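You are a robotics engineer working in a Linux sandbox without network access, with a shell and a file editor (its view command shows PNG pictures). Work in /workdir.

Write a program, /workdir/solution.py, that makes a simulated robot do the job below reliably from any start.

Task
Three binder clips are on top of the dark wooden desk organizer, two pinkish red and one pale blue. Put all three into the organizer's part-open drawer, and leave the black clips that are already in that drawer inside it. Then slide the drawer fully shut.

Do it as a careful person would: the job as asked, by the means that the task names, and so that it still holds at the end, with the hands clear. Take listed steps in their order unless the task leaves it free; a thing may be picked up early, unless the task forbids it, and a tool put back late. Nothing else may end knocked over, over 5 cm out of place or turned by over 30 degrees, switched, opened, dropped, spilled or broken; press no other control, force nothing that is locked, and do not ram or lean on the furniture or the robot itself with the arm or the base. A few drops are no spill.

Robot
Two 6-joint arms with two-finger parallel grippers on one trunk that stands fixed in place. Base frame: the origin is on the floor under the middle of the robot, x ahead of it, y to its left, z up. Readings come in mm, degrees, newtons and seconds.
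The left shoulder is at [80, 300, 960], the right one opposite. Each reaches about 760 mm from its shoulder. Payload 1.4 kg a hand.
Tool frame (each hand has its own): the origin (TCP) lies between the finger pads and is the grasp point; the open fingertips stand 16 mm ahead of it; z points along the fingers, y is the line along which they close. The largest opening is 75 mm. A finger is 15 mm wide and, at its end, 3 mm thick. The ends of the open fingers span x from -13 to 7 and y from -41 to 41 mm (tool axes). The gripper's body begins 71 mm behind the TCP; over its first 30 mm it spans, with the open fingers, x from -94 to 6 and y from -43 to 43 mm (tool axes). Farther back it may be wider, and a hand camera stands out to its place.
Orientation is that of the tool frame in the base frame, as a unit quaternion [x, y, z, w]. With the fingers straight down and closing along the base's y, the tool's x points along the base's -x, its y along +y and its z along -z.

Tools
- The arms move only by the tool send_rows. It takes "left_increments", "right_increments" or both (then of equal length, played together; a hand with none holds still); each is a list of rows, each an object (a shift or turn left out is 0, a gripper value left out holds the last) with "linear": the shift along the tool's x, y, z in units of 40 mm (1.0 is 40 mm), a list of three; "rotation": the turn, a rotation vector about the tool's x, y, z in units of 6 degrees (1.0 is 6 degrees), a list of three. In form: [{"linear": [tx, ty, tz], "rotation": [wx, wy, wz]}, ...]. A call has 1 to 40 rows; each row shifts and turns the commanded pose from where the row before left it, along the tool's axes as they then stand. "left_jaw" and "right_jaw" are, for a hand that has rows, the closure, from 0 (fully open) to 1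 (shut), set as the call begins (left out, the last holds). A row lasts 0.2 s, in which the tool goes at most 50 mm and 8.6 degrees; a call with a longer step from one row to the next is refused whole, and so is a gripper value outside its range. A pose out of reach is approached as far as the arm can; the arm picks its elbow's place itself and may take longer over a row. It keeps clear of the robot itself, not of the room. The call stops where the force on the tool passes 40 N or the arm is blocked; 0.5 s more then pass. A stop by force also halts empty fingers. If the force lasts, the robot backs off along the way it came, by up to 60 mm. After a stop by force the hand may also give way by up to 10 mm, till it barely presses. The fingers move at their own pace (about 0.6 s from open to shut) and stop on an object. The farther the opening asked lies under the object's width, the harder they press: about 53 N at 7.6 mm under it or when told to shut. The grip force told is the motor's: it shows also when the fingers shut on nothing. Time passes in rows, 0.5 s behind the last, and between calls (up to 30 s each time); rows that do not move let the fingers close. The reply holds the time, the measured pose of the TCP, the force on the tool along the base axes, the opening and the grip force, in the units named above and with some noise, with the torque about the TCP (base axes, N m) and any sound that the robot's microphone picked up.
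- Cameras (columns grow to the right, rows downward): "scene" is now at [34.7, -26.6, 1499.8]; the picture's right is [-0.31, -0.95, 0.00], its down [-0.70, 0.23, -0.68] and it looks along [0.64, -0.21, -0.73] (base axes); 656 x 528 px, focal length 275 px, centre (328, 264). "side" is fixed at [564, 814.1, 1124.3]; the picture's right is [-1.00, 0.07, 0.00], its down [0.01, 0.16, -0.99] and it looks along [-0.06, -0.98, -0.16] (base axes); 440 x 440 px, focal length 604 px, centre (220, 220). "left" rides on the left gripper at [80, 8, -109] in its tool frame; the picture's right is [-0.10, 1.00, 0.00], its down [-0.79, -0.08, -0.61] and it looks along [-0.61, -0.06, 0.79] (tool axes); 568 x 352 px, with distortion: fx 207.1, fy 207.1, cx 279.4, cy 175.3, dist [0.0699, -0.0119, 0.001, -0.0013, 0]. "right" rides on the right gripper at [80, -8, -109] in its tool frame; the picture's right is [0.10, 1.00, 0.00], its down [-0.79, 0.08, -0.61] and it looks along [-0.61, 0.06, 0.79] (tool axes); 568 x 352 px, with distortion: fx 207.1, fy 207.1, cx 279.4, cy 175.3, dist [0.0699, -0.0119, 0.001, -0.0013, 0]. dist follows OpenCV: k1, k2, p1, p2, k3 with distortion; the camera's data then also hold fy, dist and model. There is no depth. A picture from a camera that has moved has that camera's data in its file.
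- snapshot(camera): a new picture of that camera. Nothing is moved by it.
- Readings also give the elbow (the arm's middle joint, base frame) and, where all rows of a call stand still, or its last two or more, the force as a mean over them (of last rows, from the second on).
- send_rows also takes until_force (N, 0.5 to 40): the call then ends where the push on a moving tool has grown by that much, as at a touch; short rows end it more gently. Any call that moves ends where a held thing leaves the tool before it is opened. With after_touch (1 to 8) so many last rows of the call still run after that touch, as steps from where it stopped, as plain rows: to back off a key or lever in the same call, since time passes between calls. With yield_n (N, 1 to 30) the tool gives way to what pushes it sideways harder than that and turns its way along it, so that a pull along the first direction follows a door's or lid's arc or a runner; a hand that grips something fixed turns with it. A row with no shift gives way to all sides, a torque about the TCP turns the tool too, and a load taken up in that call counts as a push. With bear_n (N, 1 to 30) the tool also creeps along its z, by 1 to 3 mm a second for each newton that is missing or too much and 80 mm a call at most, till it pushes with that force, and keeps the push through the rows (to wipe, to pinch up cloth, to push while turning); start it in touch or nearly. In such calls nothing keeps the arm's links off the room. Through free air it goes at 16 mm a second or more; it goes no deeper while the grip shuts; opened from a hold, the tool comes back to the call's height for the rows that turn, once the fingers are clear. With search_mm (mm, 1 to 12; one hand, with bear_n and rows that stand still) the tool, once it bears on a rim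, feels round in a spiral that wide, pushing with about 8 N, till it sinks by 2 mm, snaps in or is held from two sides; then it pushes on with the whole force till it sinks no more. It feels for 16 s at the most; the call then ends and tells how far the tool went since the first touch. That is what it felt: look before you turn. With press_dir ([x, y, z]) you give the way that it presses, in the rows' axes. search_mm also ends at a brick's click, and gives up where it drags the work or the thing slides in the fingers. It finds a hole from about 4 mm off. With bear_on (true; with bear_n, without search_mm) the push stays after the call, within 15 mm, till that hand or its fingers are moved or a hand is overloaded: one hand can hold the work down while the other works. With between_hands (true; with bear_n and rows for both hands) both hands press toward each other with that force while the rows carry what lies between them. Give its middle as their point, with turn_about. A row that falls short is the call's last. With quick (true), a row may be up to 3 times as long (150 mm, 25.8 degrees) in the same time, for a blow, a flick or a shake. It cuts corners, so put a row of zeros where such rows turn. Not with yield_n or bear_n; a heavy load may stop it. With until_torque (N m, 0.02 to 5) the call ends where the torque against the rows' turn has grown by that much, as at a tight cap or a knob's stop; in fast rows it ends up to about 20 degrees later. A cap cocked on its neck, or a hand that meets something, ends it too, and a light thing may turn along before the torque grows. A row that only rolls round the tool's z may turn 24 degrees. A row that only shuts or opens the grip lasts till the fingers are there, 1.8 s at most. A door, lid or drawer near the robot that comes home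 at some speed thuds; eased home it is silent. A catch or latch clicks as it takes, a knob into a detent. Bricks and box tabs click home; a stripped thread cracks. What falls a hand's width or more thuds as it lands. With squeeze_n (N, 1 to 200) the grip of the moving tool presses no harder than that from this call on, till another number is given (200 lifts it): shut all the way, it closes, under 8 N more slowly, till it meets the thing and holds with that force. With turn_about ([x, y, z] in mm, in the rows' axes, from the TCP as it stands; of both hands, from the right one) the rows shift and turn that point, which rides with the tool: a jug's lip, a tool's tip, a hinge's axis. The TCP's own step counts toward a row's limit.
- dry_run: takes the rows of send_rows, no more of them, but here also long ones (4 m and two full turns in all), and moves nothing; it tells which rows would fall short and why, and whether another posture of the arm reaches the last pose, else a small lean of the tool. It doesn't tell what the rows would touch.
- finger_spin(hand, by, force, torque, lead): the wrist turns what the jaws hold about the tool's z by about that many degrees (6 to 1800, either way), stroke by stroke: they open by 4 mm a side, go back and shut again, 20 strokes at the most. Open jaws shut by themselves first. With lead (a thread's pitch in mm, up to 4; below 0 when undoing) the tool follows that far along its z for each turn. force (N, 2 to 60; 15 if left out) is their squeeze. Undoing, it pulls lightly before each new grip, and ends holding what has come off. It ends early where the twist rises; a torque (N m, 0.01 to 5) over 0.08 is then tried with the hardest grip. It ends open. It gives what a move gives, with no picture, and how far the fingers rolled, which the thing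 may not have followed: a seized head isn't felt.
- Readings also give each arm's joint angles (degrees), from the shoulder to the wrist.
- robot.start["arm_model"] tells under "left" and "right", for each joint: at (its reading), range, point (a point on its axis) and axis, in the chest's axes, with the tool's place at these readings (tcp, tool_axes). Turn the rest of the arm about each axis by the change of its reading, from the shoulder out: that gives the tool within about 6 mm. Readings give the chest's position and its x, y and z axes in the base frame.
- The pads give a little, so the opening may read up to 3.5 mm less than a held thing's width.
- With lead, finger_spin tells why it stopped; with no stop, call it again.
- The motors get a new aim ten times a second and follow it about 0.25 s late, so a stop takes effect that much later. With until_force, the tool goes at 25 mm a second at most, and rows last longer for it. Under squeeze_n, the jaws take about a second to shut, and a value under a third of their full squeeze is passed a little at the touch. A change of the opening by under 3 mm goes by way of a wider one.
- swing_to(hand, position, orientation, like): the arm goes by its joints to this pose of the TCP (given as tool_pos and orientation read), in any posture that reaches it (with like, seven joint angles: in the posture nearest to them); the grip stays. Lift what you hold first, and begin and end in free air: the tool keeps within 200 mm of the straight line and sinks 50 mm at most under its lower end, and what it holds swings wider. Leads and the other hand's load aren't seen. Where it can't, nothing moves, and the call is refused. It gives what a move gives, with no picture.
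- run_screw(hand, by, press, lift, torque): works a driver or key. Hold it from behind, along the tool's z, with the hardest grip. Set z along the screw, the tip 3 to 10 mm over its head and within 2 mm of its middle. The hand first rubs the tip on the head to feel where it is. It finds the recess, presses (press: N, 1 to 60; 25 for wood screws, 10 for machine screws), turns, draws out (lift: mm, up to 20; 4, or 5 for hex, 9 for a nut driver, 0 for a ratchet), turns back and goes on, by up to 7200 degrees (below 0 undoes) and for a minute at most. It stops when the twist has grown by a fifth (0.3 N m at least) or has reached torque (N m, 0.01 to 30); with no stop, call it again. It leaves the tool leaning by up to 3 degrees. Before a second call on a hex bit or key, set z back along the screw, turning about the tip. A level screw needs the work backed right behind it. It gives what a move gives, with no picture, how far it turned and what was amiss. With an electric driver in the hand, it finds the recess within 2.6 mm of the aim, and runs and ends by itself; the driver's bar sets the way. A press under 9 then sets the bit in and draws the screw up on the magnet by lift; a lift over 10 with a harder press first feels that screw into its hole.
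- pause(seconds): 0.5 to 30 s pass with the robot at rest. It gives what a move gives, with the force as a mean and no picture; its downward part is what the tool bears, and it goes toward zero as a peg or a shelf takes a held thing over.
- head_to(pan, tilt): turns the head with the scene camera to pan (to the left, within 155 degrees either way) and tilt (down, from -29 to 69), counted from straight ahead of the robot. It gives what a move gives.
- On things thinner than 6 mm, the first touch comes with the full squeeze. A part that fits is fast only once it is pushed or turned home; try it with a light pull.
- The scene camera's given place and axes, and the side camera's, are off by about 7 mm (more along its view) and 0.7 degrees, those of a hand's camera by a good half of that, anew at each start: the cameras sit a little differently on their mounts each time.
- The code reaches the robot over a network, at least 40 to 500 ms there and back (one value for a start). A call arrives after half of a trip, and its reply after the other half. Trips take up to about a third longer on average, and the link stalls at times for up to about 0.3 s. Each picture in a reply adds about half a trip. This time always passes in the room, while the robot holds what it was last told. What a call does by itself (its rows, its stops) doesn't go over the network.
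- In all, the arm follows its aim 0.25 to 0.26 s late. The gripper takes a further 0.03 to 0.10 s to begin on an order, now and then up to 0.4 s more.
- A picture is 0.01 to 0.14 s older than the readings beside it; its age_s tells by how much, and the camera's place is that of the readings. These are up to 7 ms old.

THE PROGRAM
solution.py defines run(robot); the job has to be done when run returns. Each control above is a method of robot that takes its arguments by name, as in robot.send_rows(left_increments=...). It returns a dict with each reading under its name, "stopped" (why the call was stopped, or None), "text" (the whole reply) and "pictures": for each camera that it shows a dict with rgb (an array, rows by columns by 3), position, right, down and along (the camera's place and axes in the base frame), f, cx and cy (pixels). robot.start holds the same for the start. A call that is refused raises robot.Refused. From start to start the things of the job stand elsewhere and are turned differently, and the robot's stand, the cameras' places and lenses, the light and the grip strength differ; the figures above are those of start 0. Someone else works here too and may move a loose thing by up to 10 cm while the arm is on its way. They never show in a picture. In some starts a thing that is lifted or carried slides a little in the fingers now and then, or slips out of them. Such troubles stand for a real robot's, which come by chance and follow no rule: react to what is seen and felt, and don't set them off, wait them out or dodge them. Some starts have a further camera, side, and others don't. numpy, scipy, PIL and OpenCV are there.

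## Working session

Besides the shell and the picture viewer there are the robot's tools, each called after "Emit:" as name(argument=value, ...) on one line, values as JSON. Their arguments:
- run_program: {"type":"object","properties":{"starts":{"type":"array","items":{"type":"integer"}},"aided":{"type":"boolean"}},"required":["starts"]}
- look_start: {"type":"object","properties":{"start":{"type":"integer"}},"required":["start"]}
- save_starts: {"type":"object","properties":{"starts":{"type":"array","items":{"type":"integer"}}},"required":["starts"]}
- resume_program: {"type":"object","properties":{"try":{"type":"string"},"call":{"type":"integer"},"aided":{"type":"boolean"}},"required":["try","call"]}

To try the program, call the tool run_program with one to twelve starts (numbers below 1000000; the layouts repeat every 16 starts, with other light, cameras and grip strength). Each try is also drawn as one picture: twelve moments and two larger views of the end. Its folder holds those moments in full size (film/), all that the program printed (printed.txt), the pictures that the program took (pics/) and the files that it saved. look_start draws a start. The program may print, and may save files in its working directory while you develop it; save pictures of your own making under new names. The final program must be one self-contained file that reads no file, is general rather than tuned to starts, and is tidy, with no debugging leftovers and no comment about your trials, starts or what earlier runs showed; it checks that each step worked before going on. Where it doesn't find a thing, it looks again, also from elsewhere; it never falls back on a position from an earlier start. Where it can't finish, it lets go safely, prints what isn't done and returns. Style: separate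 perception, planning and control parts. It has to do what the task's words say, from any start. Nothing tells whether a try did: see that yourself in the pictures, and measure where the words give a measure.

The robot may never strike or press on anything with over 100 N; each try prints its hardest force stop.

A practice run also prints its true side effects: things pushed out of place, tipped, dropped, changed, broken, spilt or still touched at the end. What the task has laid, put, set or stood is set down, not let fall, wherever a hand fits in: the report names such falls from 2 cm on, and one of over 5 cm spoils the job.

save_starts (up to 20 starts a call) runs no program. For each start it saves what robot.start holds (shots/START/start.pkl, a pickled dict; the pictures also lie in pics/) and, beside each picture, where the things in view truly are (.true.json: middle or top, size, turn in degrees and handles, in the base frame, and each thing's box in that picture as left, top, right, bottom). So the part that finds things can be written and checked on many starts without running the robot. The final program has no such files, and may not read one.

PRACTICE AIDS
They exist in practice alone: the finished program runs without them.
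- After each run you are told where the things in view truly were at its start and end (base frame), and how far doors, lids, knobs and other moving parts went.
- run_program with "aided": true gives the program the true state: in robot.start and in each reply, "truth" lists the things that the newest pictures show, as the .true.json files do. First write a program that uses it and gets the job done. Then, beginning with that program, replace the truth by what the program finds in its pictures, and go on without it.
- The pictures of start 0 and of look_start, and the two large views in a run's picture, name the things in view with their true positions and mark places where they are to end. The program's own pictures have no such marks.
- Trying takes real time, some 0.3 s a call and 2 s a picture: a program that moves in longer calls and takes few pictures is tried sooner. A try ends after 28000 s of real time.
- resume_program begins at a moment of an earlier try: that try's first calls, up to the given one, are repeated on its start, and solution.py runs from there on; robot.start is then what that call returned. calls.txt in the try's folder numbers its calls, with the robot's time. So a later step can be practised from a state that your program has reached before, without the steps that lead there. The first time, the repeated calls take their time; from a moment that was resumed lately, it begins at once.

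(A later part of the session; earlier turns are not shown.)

```bash
cd /workdir && cat src/g_control.py src/h_job.py dev/spy.py dev/lib.py dev/show.py; cat /tmp/t8.py /tmp/t9.py
```

```text
# ======================================================================================
# Control
# ======================================================================================

RESTING = {"left": Pose((300, 420, 1020), tool_axes(20, 10)), "right": Pose((280, -400, 1010), tool_axes(-20, 10))}


def tool_reading(reply, side):
    return Pose(reply[f"{side}_tool_pos"], Rotation.from_quat(reply[f"{side}_orientation"]).as_matrix())


class Arm:
    """One arm, moved by its readings (base frame)."""

    FRICTION = np.array([0.2, 0.58, 0.33, 0.3, 0.24, 0.27])

    def __init__(self, robot, side):
        self.robot, self.side = robot, side
        self.linkage = Linkage(robot.start, side, Pose())
        self.aim = None
        self.note(robot.start)

    def note(self, reply):
        """Takes the readings. The aim can lie off them only as far as friction lets a joint lag."""
        self.read = tool_reading(reply, self.side)
        self.gap = float(reply[f"{self.side}_finger_gap"])
        self.force = np.array(reply[f"{self.side}_force"], float)
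        self.joints = self.linkage.joints(self.read)
        lag = 0 * self.joints if self.aim is None or reply["stopped"] else self.linkage.joints(self.aim) - self.joints
        self.lag = np.clip(lag, -2.5 * self.FRICTION, 2.5 * self.FRICTION)
        self.aim = self.linkage.pose(self.joints + self.lag)

    def send(self, aims, **options):
        """Plays the aims as rows."""
        for first in range(0, len(aims), 40):
            rows = []
            for aim in aims[first:first + 40]:
                step = self.aim.inverse() @ aim
                rows.append({"linear": (step.p / 40).tolist(), "rotation": (turn_vector(step.R) / 6).tolist()})
                self.aim = aim
            reply = self.robot.send_rows(**{f"{self.side}_increments": rows}, **options)
            self.note(reply)
            if reply["stopped"]:
                raise Trouble(f"the {self.side} arm was stopped: {reply['stopped']}")

    def follow(self, path, **options):
        """Goes along a row of poses, leading each joint by what friction makes it lag."""
        joints, lag, aims = self.joints, self.lag, [self.aim]
        for wanted in self.linkage.joints(path):
            lag = np.clip(lag + 8 * (wanted - joints), np.minimum(lag, -self.FRICTION), np.maximum(lag, self.FRICTION))
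            joints = wanted
            aims.extend(aims[-1].path_to(self.linkage.pose(joints + lag), 40))
        self.send(aims[1:], **options)

    def set_gap(self, gap, rows=4, **options):
        closure = float(np.clip(1 - gap / OPEN_GAP, 0, 1))
        self.send([self.aim] * rows, **{f"{self.side}_jaw": closure}, **options)

    def withdraw(self):
        """Goes straight up, then to its resting pose."""
        self.follow(self.read.path_to(self.read.shifted(max(1000 - self.read.p[2], 0) * UP), 30))
        self.follow(self.read.path_to(RESTING[self.side], 30))


class Hand:
    """An arm with its camera, by which it knows where its tool truly is (organizer's frame)."""

    SQUEEZE = 28.0
    LEAST_SUPPORT = 0.3

    def __init__(self, arm, scene):
        self.arm, self.scene, self.side = arm, scene, arm.side
        start = arm.robot.start
        self.first_view = View(start["pictures"][self.side])
        self.stated = self.first_view.stated.inverse() @ tool_reading(start, self.side)
        self.calibration = Calibration(Linkage(start, self.side, scene.organizer))
        self.planner = Planner(scene, self.calibration, self.stated.inverse())
        self.in_camera, self.located, self.load = None, False, None

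    @property
    def pose(self):
        return self.calibration.true(self.scene.organizer.inverse() @ self.arm.read)

    def look(self, kinds=(), find_drawer=False):
        """Corrects the hand's place and the drawer's opening by a picture; gives the things seen in it."""
        view = View(self.arm.robot.snapshot(camera=self.side)["pictures"][self.side])
        if self.in_camera is None:
            self.in_camera = find_fingers([view, self.first_view], self.stated)
        own = hand_solids(self.arm.gap) + ([self.load.solid()] if self.load else [])
        view.cover([solid.placed(self.in_camera) for solid in own], 3)
        read = self.scene.organizer.inverse() @ view.stated @ self.stated
        self.calibration.move_to(read)
        sight = view, read, self.calibration, self.in_camera
        fit, body = locate(*sight, self.scene.opening, 0.7, search=not self.located)
        if self.located and fit.support() < self.LEAST_SUPPORT:
            fit, body = locate(*sight, self.scene.opening, 3, search=True)
        if find_drawer:
            fit, body = locate(*sight, find_opening(view, body), 4, search=not self.located)
        if fit.support() < self.LEAST_SUPPORT:
            raise Trouble(f"the {self.side} hand's camera doesn't make out the organizer")
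        self.calibration.state, self.calibration.cov = fit.x[:-1], fit.cov[:-1, :-1]
        self.scene.opening, self.located, view.pose = fit.x[-1], True, body.inverse()
        self.fit, self.view = fit, view
        return self.scene.update(view, kinds)

    def router(self, but=None):
        checks = self.planner.checks(self.arm.gap, self.scene.obstacles(but), self.load)
        return Router(self.planner, checks, laden=self.load is not None)

    def follow(self, path):
        self.arm.follow(self.scene.organizer @ self.calibration.reading(path))
        if self.load and self.arm.gap < 6:
            raise Trouble("the clip slipped out of the fingers")

    def move(self, goal, short=0.0):
        """Goes to the goal, or stops so much short of it on the way down."""
        router = self.router()
        self.follow(router.paced(router.route(self.pose, goal, short)))

    def settle(self, goal):
        """Makes up for what friction has left of the way."""
        for _ in range(3):
            if np.linalg.norm(self.pose.p - goal.p) > 1.8:
                self.follow(self.pose.path_to(goal, 1.2))

    def rise(self, height, but=None):
        router = self.router(but)
        self.follow(router.paced(router.climb(self.pose, height)))

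    def rest(self):
        resting = self.scene.organizer.inverse() @ RESTING[self.side]
        if np.linalg.norm(self.arm.read.p - RESTING[self.side].p) > 40:
            self.move(self.calibration.true(resting))

    def open(self, gap):
        self.load = None
        if abs(self.arm.gap - gap) > 3:
            self.arm.set_gap(gap)

    def grip(self):
        self.arm.set_gap(0, rows=8, squeeze_n=self.SQUEEZE)


# ======================================================================================
# The job
# ======================================================================================

HEAD_LOOKS = [(0, 48), (-15, 52), (15, 44), (0, 38)]
# A hand's viewpoints: place, heading and tilt. The first of each shows much of the organizer.
VIEWPOINTS = {"left": [((-170, 170, 160), 0, 20), ((-120, 140, 110), -20, 28), ((-130, 260, 100), 5, 25),
                       ((-150, -20, 80), -60, 15)],
              "right": [((-235, -150, 150), 0, 20), ((-150, -170, 70), 60, 15), ((-130, -150, 60), -50, 15),
                        ((-130, -100, 130), 25, 20)]}
EVERYTHING = (CASE, BLACK, *COLOURED)
MOST_TROUBLES = 10
SHUT = 1.5


class Job:
    def __init__(self, robot):
        self.robot = robot
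        self.arms = {side: Arm(robot, side) for side in ("left", "right")}
        self.scene, self.hands, self.active = None, {}, None

    def find_scene(self):
        for arm in self.arms.values():
            arm.withdraw()
        for view in self.head_views():
            organizer, opening, support = find_organizer(view)
            if support > 0.5:
                self.scene = Scene(organizer, opening)
                self.scene.hat = find_hat(view, self.scene.top())
                self.scene.update(view, (CASE, *COLOURED))
                self.hands = {side: Hand(arm, self.scene) for side, arm in self.arms.items()}
                return
        raise Trouble("the organizer was not found")

    def head_views(self):
        for pan, tilt in HEAD_LOOKS:
            self.robot.head_to(pan=pan, tilt=tilt)
            yield View(self.robot.snapshot(camera="scene")["pictures"]["scene"])

    def use(self, side):
        """The hand, once the other one is out of its way."""
        if self.active not in (None, self.hands[side]):
            self.active.rest()
        self.active = self.hands[side]
        return self.active

    def view_from(self, side, number):
        hand = self.use(side)
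        place, heading, tilt = VIEWPOINTS[side][number]
        hand.move(hand.planner.within_reach(Pose(place, tool_axes(heading, tilt))))
        return hand.look(EVERYTHING, find_drawer=(side, number) == ("right", 0))

    def survey(self):
        for side, number in (("right", 0), ("right", 1), ("left", 0)):
            self.view_from(side, number)

    def search(self):
        """Looks from one place after another till all clips are accounted for."""
        for side in sorted(self.hands, key=lambda side: self.hands[side] is not self.active):
            for number in range(len(VIEWPOINTS[side])):
                if not self.scene.all_found():
                    self.view_from(side, number)

    def pick(self, hand, clip, grasp):
        hand.open(grasp.gap)
        for _ in range(3):
            hand.move(grasp.tool, short=60)
            if clip not in hand.look(EVERYTHING):
                self.scene.forget(clip)
                raise Trouble("a clip is not where it was seen")
            grasps = hand.planner.grasps(clip, self.scene.obstacles(clip), near=grasp.tool)
            if not grasps:
                raise Trouble("a clip can't be grasped as it lies now")
            before, grasp = grasp, min(grasps, key=lambda other: other.cost + (other.hold != grasp.hold))
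            hand.open(grasp.gap)
            if before.tool.way_to(grasp.tool) < 60:
                break
        hand.move(grasp.tool, short=22.5)
        hand.look()
        hand.move(grasp.tool)
        hand.settle(grasp.tool)
        hand.grip()
        self.scene.forget(clip)
        if hand.arm.gap < 8:
            raise Trouble("the fingers missed a clip")
        hand.load = as_held(hand.pose, clip)

    def setting_near(self, hand, spots, wish):
        poses, _ = hand.planner.settings(hand.load, hand.arm.gap + RELEASE_PLAY, spots, self.scene.obstacles(),
                                         lambda tools: wish.way_to(tools) / 60)
        if not len(poses):
            raise Trouble("there is no room to set the clip down")
        return poses[0]

    def set_down(self, hand, spots, setting):
        setting = self.setting_near(hand, spots, setting)
        hand.move(setting, short=75)
        hand.look(EVERYTHING)
        setting = self.setting_near(hand, spots, setting)
        hand.move(setting, short=30)
        hand.look()
        hand.move(setting)
        hand.settle(setting)
        clip = at_rest(hand.pose, hand.load, spots[0, 2])
        self.scene.things.append(clip)
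        hand.open(hand.arm.gap + RELEASE_PLAY)
        hand.rise(90, but=clip)
        hand.look(COLOURED)

    def free_hand(self):
        """After a trouble: sets down what the hand in use still holds and lifts it off the work."""
        hand = self.active
        if hand.load and hand.arm.gap > 6:
            self.set_down(hand, self.scene.top_spots(), hand.pose)
        else:
            hand.open(max(hand.arm.gap, 30))
            hand.rise(60)

    def stow_clips(self):
        """Returns once pictures of the drawer and the top agree that all clips are in the drawer."""
        for _ in range(9):
            self.search()
            if not self.scene.outside():
                for number in (1, 2):
                    self.view_from("right", number)
                self.search()
            if not self.scene.outside():
                if self.scene.all_found():
                    return
                raise Trouble("a clip is not to be found")
            planners = {side: hand.planner for side, hand in self.hands.items()}
            transfer = choose_transfer(self.scene, planners, self.scene.outside())
            hand = self.use(transfer.side)
            self.pick(hand, transfer.clip, transfer.grasp)
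            self.set_down(hand, transfer.spots, transfer.setting)
        raise Trouble("the clips don't get into the drawer")

    def shut_drawer(self):
        hand = self.use("right")
        for beyond in (3, 6, 9):
            home = hand.planner.push()
            hand.open(0)
            hand.move(home.shifted((-self.scene.opening - 25, 0, 0)))
            hand.look()
            if self.scene.opening > 25:
                hand.follow(hand.pose.path_to(home.shifted((-12, 0, 0)), 4))
                self.scene.opening = FRONT_X - hand.pose(finger_tips(0))[:, 0].max()
                hand.look(find_drawer=True)
            hand.follow(hand.pose.path_to(home.shifted((beyond, 0, 0)), 1))
            hand.follow(hand.pose.path_to(home.shifted((-40, 0, 0)), 10))
            self.scene.opening = 0.0
            self.view_from("right", 0)
            if self.scene.opening < SHUT:
                return
        raise Trouble("the drawer doesn't go fully shut")

    def persist(self, step):
        """Repeats the step after a trouble, a few times."""
        for tries_left in reversed(range(MOST_TROUBLES)):
            try:
                return step()
            except (Trouble, self.robot.Refused) as trouble:
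                if not tries_left:
                    raise
                print(f"Trying again: {trouble}.")
                self.free_hand()

    def do(self):
        self.find_scene()
        for step in (self.survey, self.stow_clips, self.shut_drawer):
            self.persist(step)
        self.active.rest()


def run(robot):
    job = Job(robot)
    job.do()
    print("Done: the three clips are in the drawer and it is shut.")


import pickle,time,traceback
LOG=[];TR=open('trace.txt','w')
np.set_printoptions(precision=1,suppress=True,linewidth=200)
def say(*a): print(*a,file=TR,flush=True)
def hd(P): z=P.R[:,2];return '%s h%.0f t%.0f'%(P.p,np.degrees(np.arctan2(z[1],z[0])),np.degrees(np.arccos(-z[2])))
def th(t): return '%s%s%s y%.0f d%.1f'%(t.kind.colour[:3],t.pose.p.round().astype(int),'' if t.pose.R[2,2]>.9 else 'LYING',heading_of(t.pose.R[:,0]),t.doubt)
class Spy:
    def __init__(s,robot): s._r=robot;s.start=robot.start;s.Refused=robot.Refused;LOG.append(('start',{},robot.start));s.n=0
    def __getattr__(s,name):
        f=getattr(s._r,name)
        def call(**kw):
            s.n+=1
            try: r=f(**kw)
            except s.Refused as e: LOG.append((name,kw,('refused',str(e))));say('REFUSED',e);raise
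            LOG.append((name,kw,r))
            if r.get('stopped'): say('STOPPED',r['stopped'])
            t=r.get('text','')
            for w in ('thud','click','sound'):
                if w in t: say('SOUND',t[max(0,t.index(w)-40):t.index(w)+80].replace('\n',' '));break
            return r
        return call
def _wrap(cls,name,after):
    f=getattr(cls,name)
    def g(s,*a,**k):
        t=time.process_time()
        try: r=f(s,*a,**k)
        except Trouble as e: say('  TROUBLE in',name,e);raise
        after(s,r,a,k,time.process_time()-t);return r
    setattr(cls,name,g)
_look=Hand.look
def look(s,*a,**k):
    p0=s.pose;n=len(LOG)
    try: r=_look(s,*a,**k)
    except Trouble as e: say('  LOOK FAILED',s.side,'log',n);LOG.append(('badview',dict(side=s.side),LOG[n][2]));raise
    c=s.view.pose;P=s.pose
    LOG.append(('view',dict(side=s.side,gap=s.arm.gap,inc=(s.in_camera.p,s.in_camera.R),pose=(c.p,c.R),op=s.scene.opening,support=s.fit.support(),tool=(P.p,P.R),
        load=None if s.load is None else (s.load.kind.colour,s.load.pose.p,s.load.pose.R),marks=(s.fit.marks.pixels,s.fit.matched),org=(s.scene.organizer.p,s.scene.organizer.R),
        things=[(t.kind.colour,t.pose.p,t.pose.R,t.doubt) for t in s.scene.things]),LOG[n][2]))
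    say('V%d'%(sum(e[0]=='view' for e in LOG)-1),s.side,hd(P),'sup %.2f/%d op %.1f'%(s.fit.support(),len(s.fit.marks),s.scene.opening),'corr',P.p-p0.p,'|',', '.join(th(t) for t in r))
    return r
Hand.look=look
_wrap(Hand,'follow',lambda s,r,a,k,t:say('   go',len(a[0]),hd(s.pose),'err',s.pose.p-a[0].p[-1],'gap %.1f'%s.arm.gap,'F',s.arm.force.round()))
_wrap(Hand,'grip',lambda s,r,a,k,t:say('  GRIP gap %.1f'%s.arm.gap,hd(s.pose)))
_wrap(Hand,'open',lambda s,r,a,k,t:say('  open %.0f -> %.1f'%(a[0],s.arm.gap),hd(s.pose)))
_wrap(Job,'find_scene',lambda s,r,a,k,t:say('scene',s.scene.organizer.p,'op %.0f'%s.scene.opening,', '.join(th(t) for t in s.scene.things),'hat',[(h.corners.min(0).round(),h.corners.max(0).round()) for h in s.scene.hat]))
_wrap(Job,'setting_near',lambda s,r,a,k,t:say('  setting',hd(r),'clear %.1f'%clearance(Pose.row([r]),a[0].planner.checks(a[0].arm.gap+12,s.scene.obstacles(),a[0].load,a[1][0,2]))[0],'fall %.1f'%(Thing(a[0].load.kind,r@a[0].load.pose).level-a[1][0,2])))
_ct=choose_transfer
def choose_transfer(scene,*a):
    say('SCENE',', '.join(th(t) for t in scene.things));t=time.process_time();w=_ct(scene,*a)
    say('PLAN',w.side,th(w.clip),w.grasp.hold,hd(w.grasp.tool),'%.1f'%w.grasp.cost,'->',hd(w.setting),'%.1f'%w.cost,'%.0fs'%(time.process_time()-t));return w
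_run=run
def run(robot):
    try: _run(Spy(robot))
    except Exception: say(traceback.format_exc());print(traceback.format_exc()[-300:])
    finally: pickle.dump(LOG,open('spy.pkl','wb'))
import sys,glob,pickle,json,time; sys.path.insert(0,'/workdir/dev')
exec(''.join(open(f).read() for f in sorted(glob.glob('/workdir/src/*.py'))))
from mont import mont,pics
from kin import things
np.set_printoptions(precision=2,suppress=True,linewidth=170)
def start(s): return pickle.load(open(f'/workdir/shots/{s}/start.pkl','rb'))
def true_org(s):
    t=[t for t in things(s%16) if 'top' in t][0]['top'];return Pose(np.array([655,-23,840.])+np.array(t)-[568,-171,766],turn([0,0,-1.6]))
def draw(view,fit=None,sc=1.5,pts=None):
    im=cv2.resize(view.rgb.astype(np.uint8),None,fx=sc,fy=sc,interpolation=cv2.INTER_CUBIC)
    if fit is not None:
        for a,o in zip(fit.marks.pixels,fit.matched): cv2.circle(im,tuple(((a+.5)*sc*4-2).astype(int)),4,(0,255,0) if o else (255,0,255),-1,cv2.LINE_AA,2)
    for a in ([] if pts is None else pts): cv2.circle(im,tuple(((a+.5)*sc*4-2).astype(int)),4,(0,255,255),-1,cv2.LINE_AA,2)
    return im
def spy(run): return pickle.load(open(f'/workdir/runs/{run}/spy.pkl','rb'))
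def views(run):
    out=[]
    for name,kw,r in spy(run):
        if name=='view':
            v=View(r['pictures'][kw['side']]);v.pose=Pose(*kw['pose']);v.info=kw;v.truth=r.get('truth')
            if 'inc' in kw: v.inc=Pose(*kw['inc']);v.cover([x.placed(v.inc) for x in hand_solids(kw['gap'])],3)
            out.append(v)
    return out
def prism(l,mat='red'): return Solid([(x,y,z) for x in (-l/2,l/2) for y,z in ((-10.75,0),(10.75,0),(-.6,18.3),(.6,18.3))],mat,part='clip')
def true_clips(s):
    O=true_org(s).inverse();out=[]
    for t in things(s%16):
        if t['name']=='binder clip' and t['centre'][2]>830: out.append(('red' if t['size'][0]>36 else 'blue',Pose(O(t['centre'])*[1,1,0],turn([0,0,t['yaw']+1.6]))))
    for x,y,a in ((-90,-180.6,-8),(-90,-60.5,-88),(-70,-120,-48),(-69,-240,32)): out.append(('black',Pose((x,y,-74),turn([0,0,a]))))
    return out
SUR=(100,101,102,103,106,107,110,113)
KIND=dict(red=RED,blue=BLUE,black=BLACK,grey=CASE)
def vscene(v):
    i=v.info;sc=Scene(Pose(*i['org']),i['op']);sc.things=[Thing(KIND[c],Pose(p,R),d) for c,p,R,d in i['things']];return sc
def drawv(v,sc=1.5,marks=True,things=True):
    im=cv2.resize(v.rgb.astype(np.uint8),None,fx=sc,fy=sc,interpolation=cv2.INTER_CUBIC);P=lambda a:tuple(((a+.5)*sc*4-2).astype(int))
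    if marks:
        for a,o in zip(*v.info['marks']): cv2.circle(im,P(a),4,(0,255,0) if o else (255,0,255),-1,cv2.LINE_AA,2)
    T=vscene(v).things if things else []
    if v.info['load'] and things: c,p,R=v.info['load'];T.append(Thing(KIND[c],Pose(*v.info['tool'])@Pose(p,R)))
    for t in T:
        if v.pose.inverse()(t.middle)[2]<30: continue
        so=Solid(t.kind.corners,'x');segs=list(so.corners[so.edges[:,:2]])+list(t.kind.wires)
        if t.kind is CASE: b=Solid.box((-82,82),(-31,31),(0,40),'x');segs=list(b.corners[b.edges[:,:2]])
        for s in segs:
            a,b=v.pixels(t.pose(s));cv2.line(im,P(a),P(b),dict(red=(255,255,0),blue=(0,255,255),black=(255,255,255),grey=(255,128,0))[t.kind.colour],1,cv2.LINE_AA,2)
    return im
def run_org(run):
    return true_org(int(run.split('start')[1]))
def tclips(v,O):
    """true clips: centre (O frame), length, yaw, tilt"""
    return [(O.inverse()(t['centre']),t['size'][0],t['yaw']+1.6,t['tilt']) for t in v.truth if t['name']=='binder clip']
def allruns(pat): return sorted(f.split('/')[-2] for p in pat for f in glob.glob(f'/workdir/runs/{p}*/spy.pkl'))
import sys; sys.path.insert(0,'/workdir/dev')
from lib import *
# show.py run i j k ... [raw] [nomarks]
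a=[x for x in sys.argv[2:] if x.isdigit()];V=views(sys.argv[1]);raw='raw' in sys.argv
sc=1.4 if len(a)<=4 else 1.0
mont([drawv(V[int(k)],sc,marks=not raw and 'nomarks' not in sys.argv,things=not raw)[::-1,::-1] for k in a],2 if len(a)<=4 else 3,'/workdir/v/a.png',labels=a)
import sys; sys.path.insert(0,'dev')
from lib import *
def hd(P): z=P.R[:,2];return np.array([np.degrees(np.arctan2(z[1],z[0])),np.degrees(np.arccos(-z[2]))]).round()
def setup(s):
    st=start(s);org=true_org(s);sc=Scene(org,80.)
    sc.things=[Thing(dict(red=RED,blue=BLUE,black=BLACK)[c],P,.5) for c,P in true_clips(s)]+[Thing(CASE,Pose((-45,-105.3,0),turn([0,0,-86.4])),.5)]
    sc.hat=[Solid.box((25,170),(-320,-35),(0,85),'grey',5)]
    pl={}
    for h in ('left','right'):
        cam=Pose(st[h+'_tool_pos'],Rotation.from_quat(st[h+'_orientation']).as_matrix()).inverse()@View(st['pictures'][h]).stated
        pl[h]=Planner(sc,Calibration(Linkage(st,h,org)),cam)
    return sc,pl
if __name__=='__main__':
  for s in map(int,sys.argv[1:]):
    sc,pl=setup(s);print('layout',s,len(hand_points(30,pl['left'].camera)))
    for c in sc.of(RED,BLUE):
        for h in pl:
            t=time.time();G=pl[h].grasps(c,sc.obstacles(c));t1=time.time()-t
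            for g in G[:1]:
                t=time.time();P,C=pl[h].settings(c.kind,g.tool.inverse()@c.pose,g.width+12,pl[h].drawer_spots(),sc.obstacles(c))
                print(' ',c.kind.colour,c.pose.p.round()[:2],h,hd(g.tool),g.width,'%.1f'%g.cost,'->',*((P[0].p.round(),hd(P[0]),'%.1f'%C[0]) if len(C) else '-'),'t %.1f %.1f'%(t1,time.time()-t))
import sys; sys.path.insert(0,'dev'); sys.path.insert(0,'/tmp')
from t8 import *
for s in map(int,sys.argv[1:]):
    sc,pl=setup(s);out=[];T0=time.time()
    for it in range(7):
        todo=[c for c in sc.of(RED,BLUE) if not sc.in_drawer(c)]
        if not todo: break
        try: w=choose_transfer(sc,pl,todo)
        except Trouble as e: out.append('NONE');break
        c,g,P,p=w.clip,w.grasp,w.setting,pl[w.side];load=as_held(g.tool,c);sol=sc.obstacles(c)
        cl=clearance(Pose.row([P]),p.checks(g.width+12,sol,load,w.spots[0,2]))[0]
        t=time.time();rt=Router(p,p.checks(g.width,sol,load),True)
        try:
            path=rt.route(g.tool,P,0);pc=rt.paced(path);cc=clearance(path,p.checks(g.width,sol,load,0 if w.spots[0,2]==0 else -74));m=(path.p[:,2]>g.tool.p[2]+8)|(path.p[:,0]<-95)
            r='n%d z%.0f c%.0f u%.0f t%.1f'%(len(pc),path.p[:,2].max(),cc[m].min(),(np.linalg.norm(np.diff(path.p,axis=0),axis=1)*~sc.sheltered(path.p)[1:]).sum(),time.time()-t)
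        except Trouble: r='NOROUTE'
        c.pose=at_rest(P,load,w.spots[0,2]).pose
        out.append('%s%s w%d %s %.1f>%s %s %.1f cl%.0f %s'%(c.kind.colour[0],w.side[0],g.width,hd(g.tool),g.cost,c.pose.p[:2].round(),hd(P),w.cost,cl,r))
    print(s,'%.0fs'%(time.time()-T0),'\n   '.join(out).replace('. ',' ').replace('.]',']'),flush=True)
```

View /workdir/start0/pics/000_scene.png

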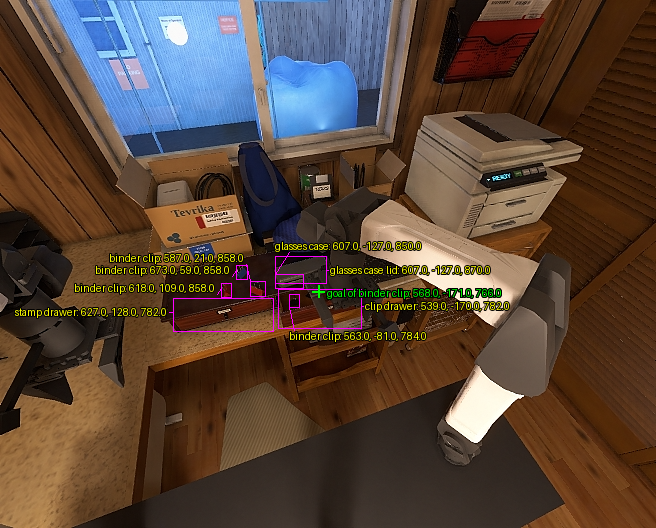

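```bash
cd /workdir && ls runs && cat runs/011_start26/trace.txt | cut -c1-260
```

```text
002_start0
003_start0
004_start0
005_start0
006_start0
007_start0
008_start0
008_start1
008_start2
009_start100
009_start101
009_start102
009_start103
009_start106
009_start107
009_start110
009_start113
010_start0
011_start20
011_start21
011_start23
011_start26
scene [675.1 -23.  839.1] op 81 gre[ -47 -105    0] y93 d4.9, red[ 53 252   0] y21 d5.3, red[ 36 110   0] y146 d5.7, blu[-16 255   0] y-2 d4.9 hat [(array([  25., -313.,    5.]), array([165., -47.,  80.]))]
   go 17 [-232.7 -149.5  150. ] h-0 t20 err [ 2.3  0.5 -0. ] gap 74.9 F [-5. -2. -2.]
V0 right [-213.7 -152.3  147.9] h-0 t20 sup 0.78/282 op 80.3 corr [19.  -2.8 -2.1] | gre[ -43 -105    0] y89 d5.5, bla[ -71 -120  -74] y133 d2.7, bla[ -71 -241  -74] y24 d3.2, bla[ -97 -180  -74] y-2 d3.4, bla[-92 -60 -74] y95 d3.5, red[ 34 109   0] y152 d3.6,
   go 17 [-150.6 -170.8   69.1] h61 t15 err [-0.6 -0.8 -0.9] gap 74.9 F [-2. -0.  0.]
V1 right [-150.2 -169.7   70.2] h58 t16 sup 0.51/181 op 80.2 corr [0.4 1.1 1.1] | bla[ -93 -180  -74] y172 d2.5, bla[-90 -58 -74] y92 d2.9, bla[ -69 -119  -74] y132 d3.0, bla[ -71 -241  -74] y24 d3.2
   go 20 [-371.4 -390.8  168.9] h-19 t10 err [-1.2 -0.6 -0.5] gap 74.9 F [ 4. -1.  2.]
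   go 19 [-187.3  174.5  161.6] h-0 t20 err [ 1.8 -1.3  1.6] gap 74.9 F [-0.  1.  1.]
V2 left [-171.9  178.4  159.3] h-9 t18 sup 0.61/231 op 80.3 corr [15.4  3.9 -2.3] | gre[ -48 -107    0] y95 d2.9, bla[ -93 -180  -74] y172 d2.5, bla[ -69 -119  -74] y132 d3.0, bla[ -71 -241  -74] y24 d3.2, red[ 34 108   0] y151 d2.6
SCENE gre[ -48 -107    0] y95 d2.9, red[ 51 251   0] y27 d5.2, red[ 34 108   0] y151 d2.6, blu[-16 254   0] y1 d3.8, bla[ -69 -119  -74] y132 d3.0, bla[ -71 -241  -74] y24 d3.2, bla[ -93 -180  -74] y172 d2.5, bla[-90 -58 -74] y92 d2.9
PLAN left blu[-16 254   0] y1 d3.8 (1, 19.0, 32, 10, 0.8) [-24.5 254.2  38.1] h1 t37 0.9 -> [-117.6  -92.3  -32.2] h-15 t45 6.3 9s
  open 50 -> 50.0 [-171.9  177.6  158. ] h-10 t18
   go 13 [-24.  254.  100.4] h1 t38 err [ 0.5 -0.3  2.3] gap 50.0 F [-2. -1. -0.]
V3 left [-24.1 255.4 101. ] h1 t38 sup 0.72/67 op 80.3 corr [-0.1  1.4  0.5] | red[ 56 251   0] y28 d2.0, red[ 34 108   0] y151 d2.6, blu[-15 254   0] y-1 d1.7
  open 50 -> 50.0 [-24.1 255.4 101. ] h1 t38
   go 8 [-23.5 255.   60. ] h-0 t37 err [-0.2  0.7 -0.6] gap 50.0 F [ 5. -2.  2.]
V4 left [-23.7 255.6  59.3] h-1 t37 sup 0.59/79 op 80.3 corr [-0.2  0.6 -0.7] | 
   go 7 [-25.1 251.8  37.4] h-1 t37 err [-1.9 -2.5 -0.7] gap 50.0 F [-2.  0.  1.]
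   go 3 [-23.7 255.3  33.9] h-1 t38 err [-0.4  0.9 -4.2] gap 50.0 F [-8.  1. -1.]
   go 4 [-23.6 252.   35.2] h-1 t38 err [-0.4 -2.4 -2.9] gap 50.0 F [-1.  0.  1.]
   go 4 [-20.8 254.2  41.8] h-1 t38 err [ 2.4 -0.1  3.6] gap 50.0 F [-11.   1.  -1.]
  GRIP gap 16.9 [-19.8 254.8  42.9] h-1 t38
  setting [-118.8  -93.   -27. ] h-15 t45 clear 6.1 fall 3.0
   go 38 [-140.9  -87.1   49.7] h-15 t45 err [-0.4  0.   1.8] gap 16.9 F [-7.  8. -2.]
V5 left [-130.5  -83.1   46.8] h-15 t44 sup 0.63/244 op 81.2 corr [10.5  4.  -3. ] | bla[ -73 -120  -74] y131 d3.3, bla[ -71 -241  -74] y24 d3.2, red[ 34 108   0] y151 d2.6
  setting [-118.8  -93.   -27. ] h-15 t45 clear 6.4 fall 3.0
   go 9 [-127.5  -91.9    5.3] h-16 t45 err [-0.  -1.2  2.3] gap 16.9 F [-4.  4.  2.]
V6 left [-129.   -93.9    5.5] h-16 t45 sup 0.54/313 op 80.9 corr [-1.5 -2.   0.2] | 
   go 8 [-120.4  -91.6  -29.2] h-15 t45 err [-1.5  1.4 -2.1] gap 16.9 F [-6.  6.  0.]
   go 3 [-117.5  -93.7  -27.8] h-16 t45 err [ 1.3 -0.7 -0.7] gap 16.9 F [-6.  5.  0.]
  open 29 -> 28.9 [-117.6  -93.8  -27.7] h-16 t45
   go 13 [-173.6  -79.    61. ] h-16 t45 err [ 0.4 -0.6 -1.4] gap 28.9 F [-0.  1.  0.]
V7 left [-172.   -77.6   60. ] h-16 t45 sup 0.66/275 op 81.3 corr [ 1.6  1.4 -0.9] | red[ 34 108   0] y151 d2.6
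SCENE gre[ -48 -107    0] y95 d2.9, red[ 56 251   0] y28 d2.0, red[ 34 108   0] y151 d2.6, bla[ -73 -120  -74] y131 d3.3, bla[ -71 -241  -74] y24 d3.2, bla[ -93 -180  -74] y172 d2.5, bla[-90 -58 -74] y92 d2.9, blu[-107  -97  -74] y-15 d5.0
PLAN left red[ 34 108   0] y151 d2.6 (1, 19.0, 32, 10, 0.8) [ 25.9 112.6  35.7] h-29 t53 1.9 -> [-75.8  25.9  39.8] h21 t60 7.5 9s
  open 50 -> 49.8 [-173.9  -76.4   59.6] h-15 t45
   go 19 [ 25.5 112.1  97.6] h-29 t53 err [-0.4 -0.5  1.9] gap 49.8 F [ 1. -0.  1.]
V8 left [ 25.6 112.   97.3] h-29 t53 sup 0.63/49 op 81.3 corr [ 0.  -0.1 -0.2] | red[ 38 107   0] y150 d2.5
  open 50 -> 49.8 [ 25.6 112.   97.3] h-29 t53
   go 8 [ 28.4 111.9  56.5] h-30 t52 err [-0.6  0.4 -1.8] gap 49.8 F [ 8. -3.  2.]
V9 left [ 28.3 112.   56.3] h-30 t52 sup 0.75/55 op 81.3 corr [-0.1  0.1 -0.2] | 
   go 7 [ 27.8 111.8  35. ] h-30 t52 err [-1.2  0.3 -0.7] gap 49.8 F [-11.   3.  -1.]
  GRIP gap 17.3 [ 28.3 110.2  33.9] h-30 t52
  setting [-75.6  25.9  38. ] h21 t60 clear 14.0 fall 3.0
   go 21 [-76.9  26.8 108.3] h21 t59 err [-1.3  0.9 -4.7] gap 17.3 F [ 4. -4. -0.]
V10 left [-77.6  26.8 107.7] h21 t59 sup 0.79/56 op 81.3 corr [-0.7 -0.  -0.6] | red[ 56 251   0] y28 d2.0, blu[-59 -65  40] y93 d7.9
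  setting [-75.6  25.9  38. ] h21 t60 clear 14.0 fall 3.0
   go 8 [-76.9  26.2  69.1] h21 t60 err [-1.4  0.2  1.1] gap 17.3 F [-1.  1.  2.]
V11 left [-75.   26.3  69.1] h22 t60 sup 0.75/137 op 81.3 corr [1.9 0.1 0. ] | 
   go 8 [-76.5  28.3  37.3] h21 t60 err [-1.   2.4 -0.7] gap 17.3 F [ 1. -0.  2.]
   go 3 [-76.8  26.4  33.9] h21 t60 err [-1.2  0.5 -4.1] gap 17.3 F [-9.  9.  1.]
   go 4 [-74.9  28.6  35.5] h21 t60 err [ 0.6  2.6 -2.5] gap 17.3 F [ 5. -4. -2.]
   go 4 [-76.5  26.4  36.5] h21 t60 err [-0.9  0.5 -1.5] gap 17.3 F [ 1. -2. -2.]
  open 29 -> 29.2 [-76.5  26.2  36.6] h21 t60
   go 11 [-76.5  28.9 129.7] h21 t60 err [0.  2.6 3.1] gap 29.2 F [-1.  2.  1.]
V12 left [-76.   26.5 128.1] h21 t60 sup 0.65/74 op 81.3 corr [ 0.5 -2.4 -1.6] | red[ 56 251   0] y28 d2.0
SCENE gre[ -48 -107    0] y95 d2.9, red[ 56 251   0] y28 d2.0, bla[ -73 -120  -74] y131 d3.3, bla[ -71 -241  -74] y24 d3.2, bla[ -93 -180  -74] y172 d2.5, bla[-90 -58 -74] y92 d2.9, blu[-107  -97  -74] y-15 d5.0, blu[-59 -65  40] y93 d7.9, red[-63  32   0] y-1
PLAN right red[-63  32   0] y-159 d5.0 (1, 19.0, 30, 5, 0.0) [-69.8  29.2  30.5] h21 t42 0.2 -> [-121.9 -244.7  -37.2] h-3 t35 1.7 9s
   go 26 [-368.8  427.9  183.9] h-4 t10 err [-2.9 -1.6  1.3] gap 29.2 F [4. 3. 3.]
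  open 50 -> 50.0 [-373.5 -390.9  168.7] h-21 t10
   go 27 [-67.8  28.8  91.3] h21 t43 err [ 2.  -0.4  0.7] gap 50.0 F [-11.  -7.  -2.]
V13 right [-65.7  28.4  86.2] h21 t42 sup 0.70/166 op 81.3 corr [ 2.1 -0.4 -5. ] | red[-65  33   0] y21 d1.7, red[ 56 251   0] y28 d2.0
  open 50 -> 50.0 [-65.7  28.4  86.2] h21 t42
   go 8 [-74.   30.8  49.7] h21 t42 err [-2.3  0.3 -3.4] gap 50.0 F [-5. -2.  0.]
V14 right [-74.3  29.5  49.5] h21 t42 sup 0.74/203 op 81.3 corr [-0.3 -1.4 -0.2] | 
   go 7 [-70.1  29.5  33.6] h21 t43 err [ 1.6 -1.   3. ] gap 50.0 F [5. 3. 2.]
   go 3 [-72.9  30.6  27.5] h21 t43 err [-1.2  0.  -3. ] gap 50.0 F [2. 0. 2.]
   go 3 [-72.   28.8  26.5] h21 t42 err [-0.3 -1.8 -4.1] gap 50.0 F [-5. -3. -0.]
   go 4 [-72.4  30.8  29.7] h21 t42 err [-0.6  0.3 -0.8] gap 50.0 F [ 0.  1. -0.]
  GRIP gap 17.2 [-72.1  31.2  30.7] h21 t42
  setting [-122.  -244.7  -37. ] h-3 t35 clear 7.8 fall 3.0
   go 29 [-133.5 -245.1   37.6] h-3 t35 err [-0.2 -1.  -0.4] gap 17.2 F [1. 1. 2.]
V15 right [-133.8 -246.2   36.4] h-3 t35 sup 0.32/190 op 81.3 corr [-0.3 -1.1 -1.1] | gre[ -50 -110    0] y94 d3.0, bla[ -71 -127  -74] y132 d2.1, bla[ -71 -248  -74] y33 d2.2, bla[ -93 -180  -74] y172 d2.5, bla[-90 -58 -74] y92 d2.9
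  setting [-122.  -234.7  -37. ] h-3 t35 clear 7.7 fall 3.0
   go 10 [-123.7 -235.7   -8.7] h-3 t35 err [-1.7 -1.  -1.7] gap 17.2 F [-6. -1.  1.]
V16 right [-123.2 -232.6   -8.2] h-2 t35 sup 0.49/306 op 81.2 corr [0.6 3.1 0.5] | 
   go 8 [-123.5 -237.3  -40. ] h-4 t35 err [-1.4 -2.6 -3. ] gap 17.2 F [3. 1. 1.]
   go 4 [-121.4 -234.   -37.8] h-3 t35 err [ 0.7  0.7 -0.7] gap 17.2 F [-0. -1. -2.]
  open 29 -> 29.2 [-121.6 -234.1  -37.9] h-3 t35
   go 12 [-135.7 -234.3   48.9] h-3 t35 err [-0.7 -0.9 -3.3] gap 29.2 F [ 0. -1. -3.]
V17 right [-135.5 -232.7   46.9] h-3 t35 sup 0.49/196 op 81.2 corr [ 0.3  1.6 -2. ] | 
SCENE gre[ -50 -110    0] y94 d3.0, red[ 56 251   0] y28 d2.0, bla[ -71 -127  -74] y132 d2.1, bla[ -71 -248  -74] y33 d2.2, bla[ -93 -180  -74] y172 d2.5, bla[-90 -58 -74] y92 d2.9, blu[-107  -97  -74] y-15 d5.0, red[-118 -234  -74] y-3 d5.0
PLAN left red[ 56 251   0] y28 d2.0 (1, 19.0, 32, 10, 0.8) [ 46.8 247.5  35.3] h23 t55 2.6 -> [-75.3  41.   39.1] h21 t60 8.1 11s
   go 19 [-371.4 -388.6  170.5] h-16 t10 err [-2.6 -0.1  1. ] gap 29.2 F [ 2. -1.  2.]
  open 50 -> 49.4 [-370.2  427.4  183.9] h-4 t10
   go 24 [ 49.  247.5 103.2] h23 t56 err [2.2 0.  7.9] gap 49.4 F [ 5. -0.  1.]
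V18 left [ 48.3 249.8 103. ] h23 t55 sup 0.91/56 op 81.2 corr [-0.7  2.3 -0.2] | red[ 52 250   0] y24 d2.4
  open 50 -> 49.4 [ 48.3 249.8 103. ] h23 t55
   go 9 [ 42.3 245.3  52.5] h25 t55 err [-0.9 -0.3 -5.3] gap 49.4 F [ 1. -0.  1.]
V19 left [ 42.5 244.9  51.8] h25 t55 sup 0.94/79 op 81.2 corr [ 0.2 -0.4 -0.7] | 
   go 6 [ 42.7 246.9  39.1] h25 t55 err [-0.4  1.3  3.8] gap 49.4 F [-1.  0.  2.]
   go 4 [ 42.5 243.9  34.2] h24 t55 err [-0.7 -1.8 -1. ] gap 49.4 F [-8.  2.  1.]
   go 3 [ 44.5 246.9  34.3] h24 t55 err [ 1.3  1.2 -1. ] gap 49.4 F [-7.  2.  1.]
   go 2 [ 42.3 244.2  33.3] h24 t55 err [-0.9 -1.5 -2. ] gap 49.4 F [ 6. -1. -1.]
  GRIP gap 17.4 [ 40.8 244.7  30.9] h25 t55
  setting [-77.4  40.2  34.5] h21 t60 clear 14.0 fall 3.0
   go 18 [-79.3  40.8 106. ] h22 t59 err [-1.9  0.5 -3.6] gap 17.4 F [ 5. -4. -1.]
V20 left [-79.4  40.6 105.5] h22 t59 sup 0.86/59 op 81.2 corr [-0.1 -0.1 -0.4] | blu[-59 -55  40] y93 d8.0, blu[-58 -78  40] y85 d8.2
  setting [-77.4  40.2  34.5] h21 t60 clear 14.0 fall 3.0
   go 8 [-77.8  42.6  62.4] h21 t60 err [-0.4  2.4 -2.1] gap 17.4 F [-0.  1.  2.]
V21 left [-78.5  40.2  63.1] h22 t60 sup 0.76/165 op 81.2 corr [-0.7 -2.4  0.7] | 
   go 8 [-77.5  39.5  33.9] h21 t60 err [-0.1 -0.8 -0.6] gap 17.4 F [-2.  2.  1.]
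  open 29 -> 29.4 [-77.4  39.8  32.6] h21 t60
   go 11 [-77.3  39.1 117.7] h21 t60 err [ 0.  -0.7 -4.9] gap 29.4 F [-0.  1. -3.]
V22 left [-77.4  39.2 117.1] h21 t60 sup 0.69/75 op 81.2 corr [-0.1  0.1 -0.5] | red[-58  47   0] y24 d6.2
SCENE gre[ -50 -110    0] y94 d3.0, bla[ -71 -127  -74] y132 d2.1, bla[ -71 -248  -74] y33 d2.2, bla[ -93 -180  -74] y172 d2.5, bla[-90 -58 -74] y92 d2.9, blu[-107  -97  -74] y-15 d5.0, red[-118 -234  -74] y-3 d5.0, blu[-59 -55  40] y93 d8.0, blu[-58 -78  40] 
PLAN right red[-58  47   0] y24 d6.2 (1, 19.0, 30, 5, 0.0) [-64.7  43.9  30.2] h24 t45 0.4 -> [-121.4 -134.7  -36.5] h-3 t35 2.8 9s
   go 26 [-367.8  427.6  183.1] h-2 t11 err [-1.7 -2.6  0.8] gap 29.4 F [-1. -1. -2.]
  open 50 -> 49.6 [-372.8 -388.2  170.1] h-15 t10
   go 30 [-63.6  43.6  91. ] h24 t45 err [ 1.2 -0.3  0.7] gap 49.6 F [-6. -5. -0.]
V23 right [-63.1  43.7  89.6] h24 t45 sup 0.72/151 op 81.2 corr [ 0.5  0.1 -1.4] | red[-58  50   0] y23 d1.7
  open 50 -> 49.6 [-63.1  43.7  89.6] h24 t45
   go 8 [-64.7  47.9  51.9] h23 t45 err [-0.6  0.4 -0.8] gap 49.6 F [-4. -4.  1.]
V24 right [-64.7  47.6  52.5] h23 t45 sup 0.78/184 op 81.2 corr [ 0.  -0.3  0.6] | 
   go 7 [-63.8  46.   30.2] h23 t45 err [ 0.3 -1.4 -0.1] gap 49.6 F [-0. -1.  2.]
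  GRIP gap 17.4 [-64.3  45.5  26.7] h23 t45
  setting [-123.  -134.6  -39.8] h-3 t35 clear 6.1 fall 3.0
   go 23 [-136.  -135.4   32. ] h-4 t35 err [-1.7 -1.4 -3.1] gap 17.4 F [ 0.  0. -1.]
V25 right [-136.9 -132.3   31.7] h-3 t35 sup 0.66/272 op 81.0 corr [-0.9  3.1 -0.3] | bla[ -71 -121  -74] y136 d2.2, bla[ -73 -240  -74] y27 d2.9, bla[-90 -58 -74] y92 d2.9, blu[ -50 -134   56]LYING y-153 d8.3
  setting [-119.6 -144.6  -42. ] h-3 t40 clear 2.2 fall 3.0
   go 9 [-123.7 -146.7  -12.7] h-4 t40 err [ 0.4 -2.4 -0.7] gap 17.4 F [-1.  0.  2.]
V26 right [-123.3 -144.8  -12.3] h-4 t40 sup 0.62/354 op 81.0 corr [0.4 1.9 0.4] | 
   go 8 [-119.3 -145.5  -41.8] h-3 t40 err [ 0.3 -0.9  0.2] gap 17.4 F [-4. -2.  1.]
  open 29 -> 29.3 [-117.1 -145.9  -41.7] h-3 t40
   go 14 [-159.3 -144.5   42.2] h-4 t40 err [-1.8 -0.8 -6.1] gap 29.3 F [-0. -1. -4.]
V27 right [-159.2 -146.3   41.1] h-4 t40 sup 0.71/298 op 80.9 corr [ 0.2 -1.8 -1.1] | 
   go 19 [-150.6 -171.2   70. ] h60 t15 err [-0.6 -1.2 -0. ] gap 29.3 F [-7. -2. -1.]
V28 right [-151.4 -170.4   72.1] h61 t15 sup 0.43/164 op 80.4 corr [-0.7  0.8  2.1] | bla[-108  -94  -74] y-16 d2.6, bla[ -94 -180  -74] y169 d2.7, bla[-91 -60 -74] y92 d3.2, bla[ -71 -121  -74] y136 d2.2, bla[ -73 -240  -74] y27 d2.9, red[-106 -143  -74] y-1 
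   go 26 [-135.7 -152.1   57.7] h-51 t15 err [-0.9 -0.7 -2.3] gap 29.3 F [3. 1. 0.]
V29 right [-134.1 -152.5   59.7] h-52 t15 sup 0.54/188 op 80.6 corr [ 1.5 -0.4  2. ] | gre[-51 -80   0] y93 d2.3, bla[-109  -95  -74] y164 d2.3, bla[-91 -59 -74] y92 d2.5, bla[ -93 -179  -74] y-6 d2.6, bla[ -71 -121  -74] y136 d2.2, bla[ -73 -240  -74] y27 d2.
  open 0 -> 0.3 [-134.2 -152.7   59.3] h-52 t15
   go 23 [-212.2 -119.2  -52.5] h-0 t60 err [ 0.2 -1.2 -2.5] gap 0.3 F [ 1. -0.  3.]
V30 right [-209.3 -119.1  -53.2] h-0 t60 sup 0.80/233 op 80.8 corr [ 3.   0.  -0.7] | 
   go 23 [-121.4 -120.1  -54.9] h-0 t60 err [-2.6 -2.1 -4.8] gap 0.3 F [-4. -1.  2.]
V31 right [-123.7 -117.7  -55.5] h-1 t59 sup 0.73/296 op 20.0 corr [-2.3  2.4 -0.5] | 
   go 21 [-107.4 -119.1  -55.5] h0 t59 err [-3.6 -1.1 -5.4] gap 0.3 F [-6. -1.  3.]
   go 4 [-144.8 -120.9  -51.6] h0 t60 err [ 2.  -2.9 -1.6] gap 0.3 F [ 3.  1. -3.]
   go 18 [-234.8 -150.3  150.4] h-1 t21 err [ 0.2 -0.3  0.4] gap 0.3 F [ 1.  1. -2.]
V32 right [-235. -151.  150.] h-1 t21 sup 0.88/268 op -0.0 corr [-0.2 -0.7 -0.4] | 
   go 17 [-369.5 -384.9  170.3] h-13 t10 err [-0.9  0.4  1.5] gap 0.3 F [ 4. -1.  2.]
```

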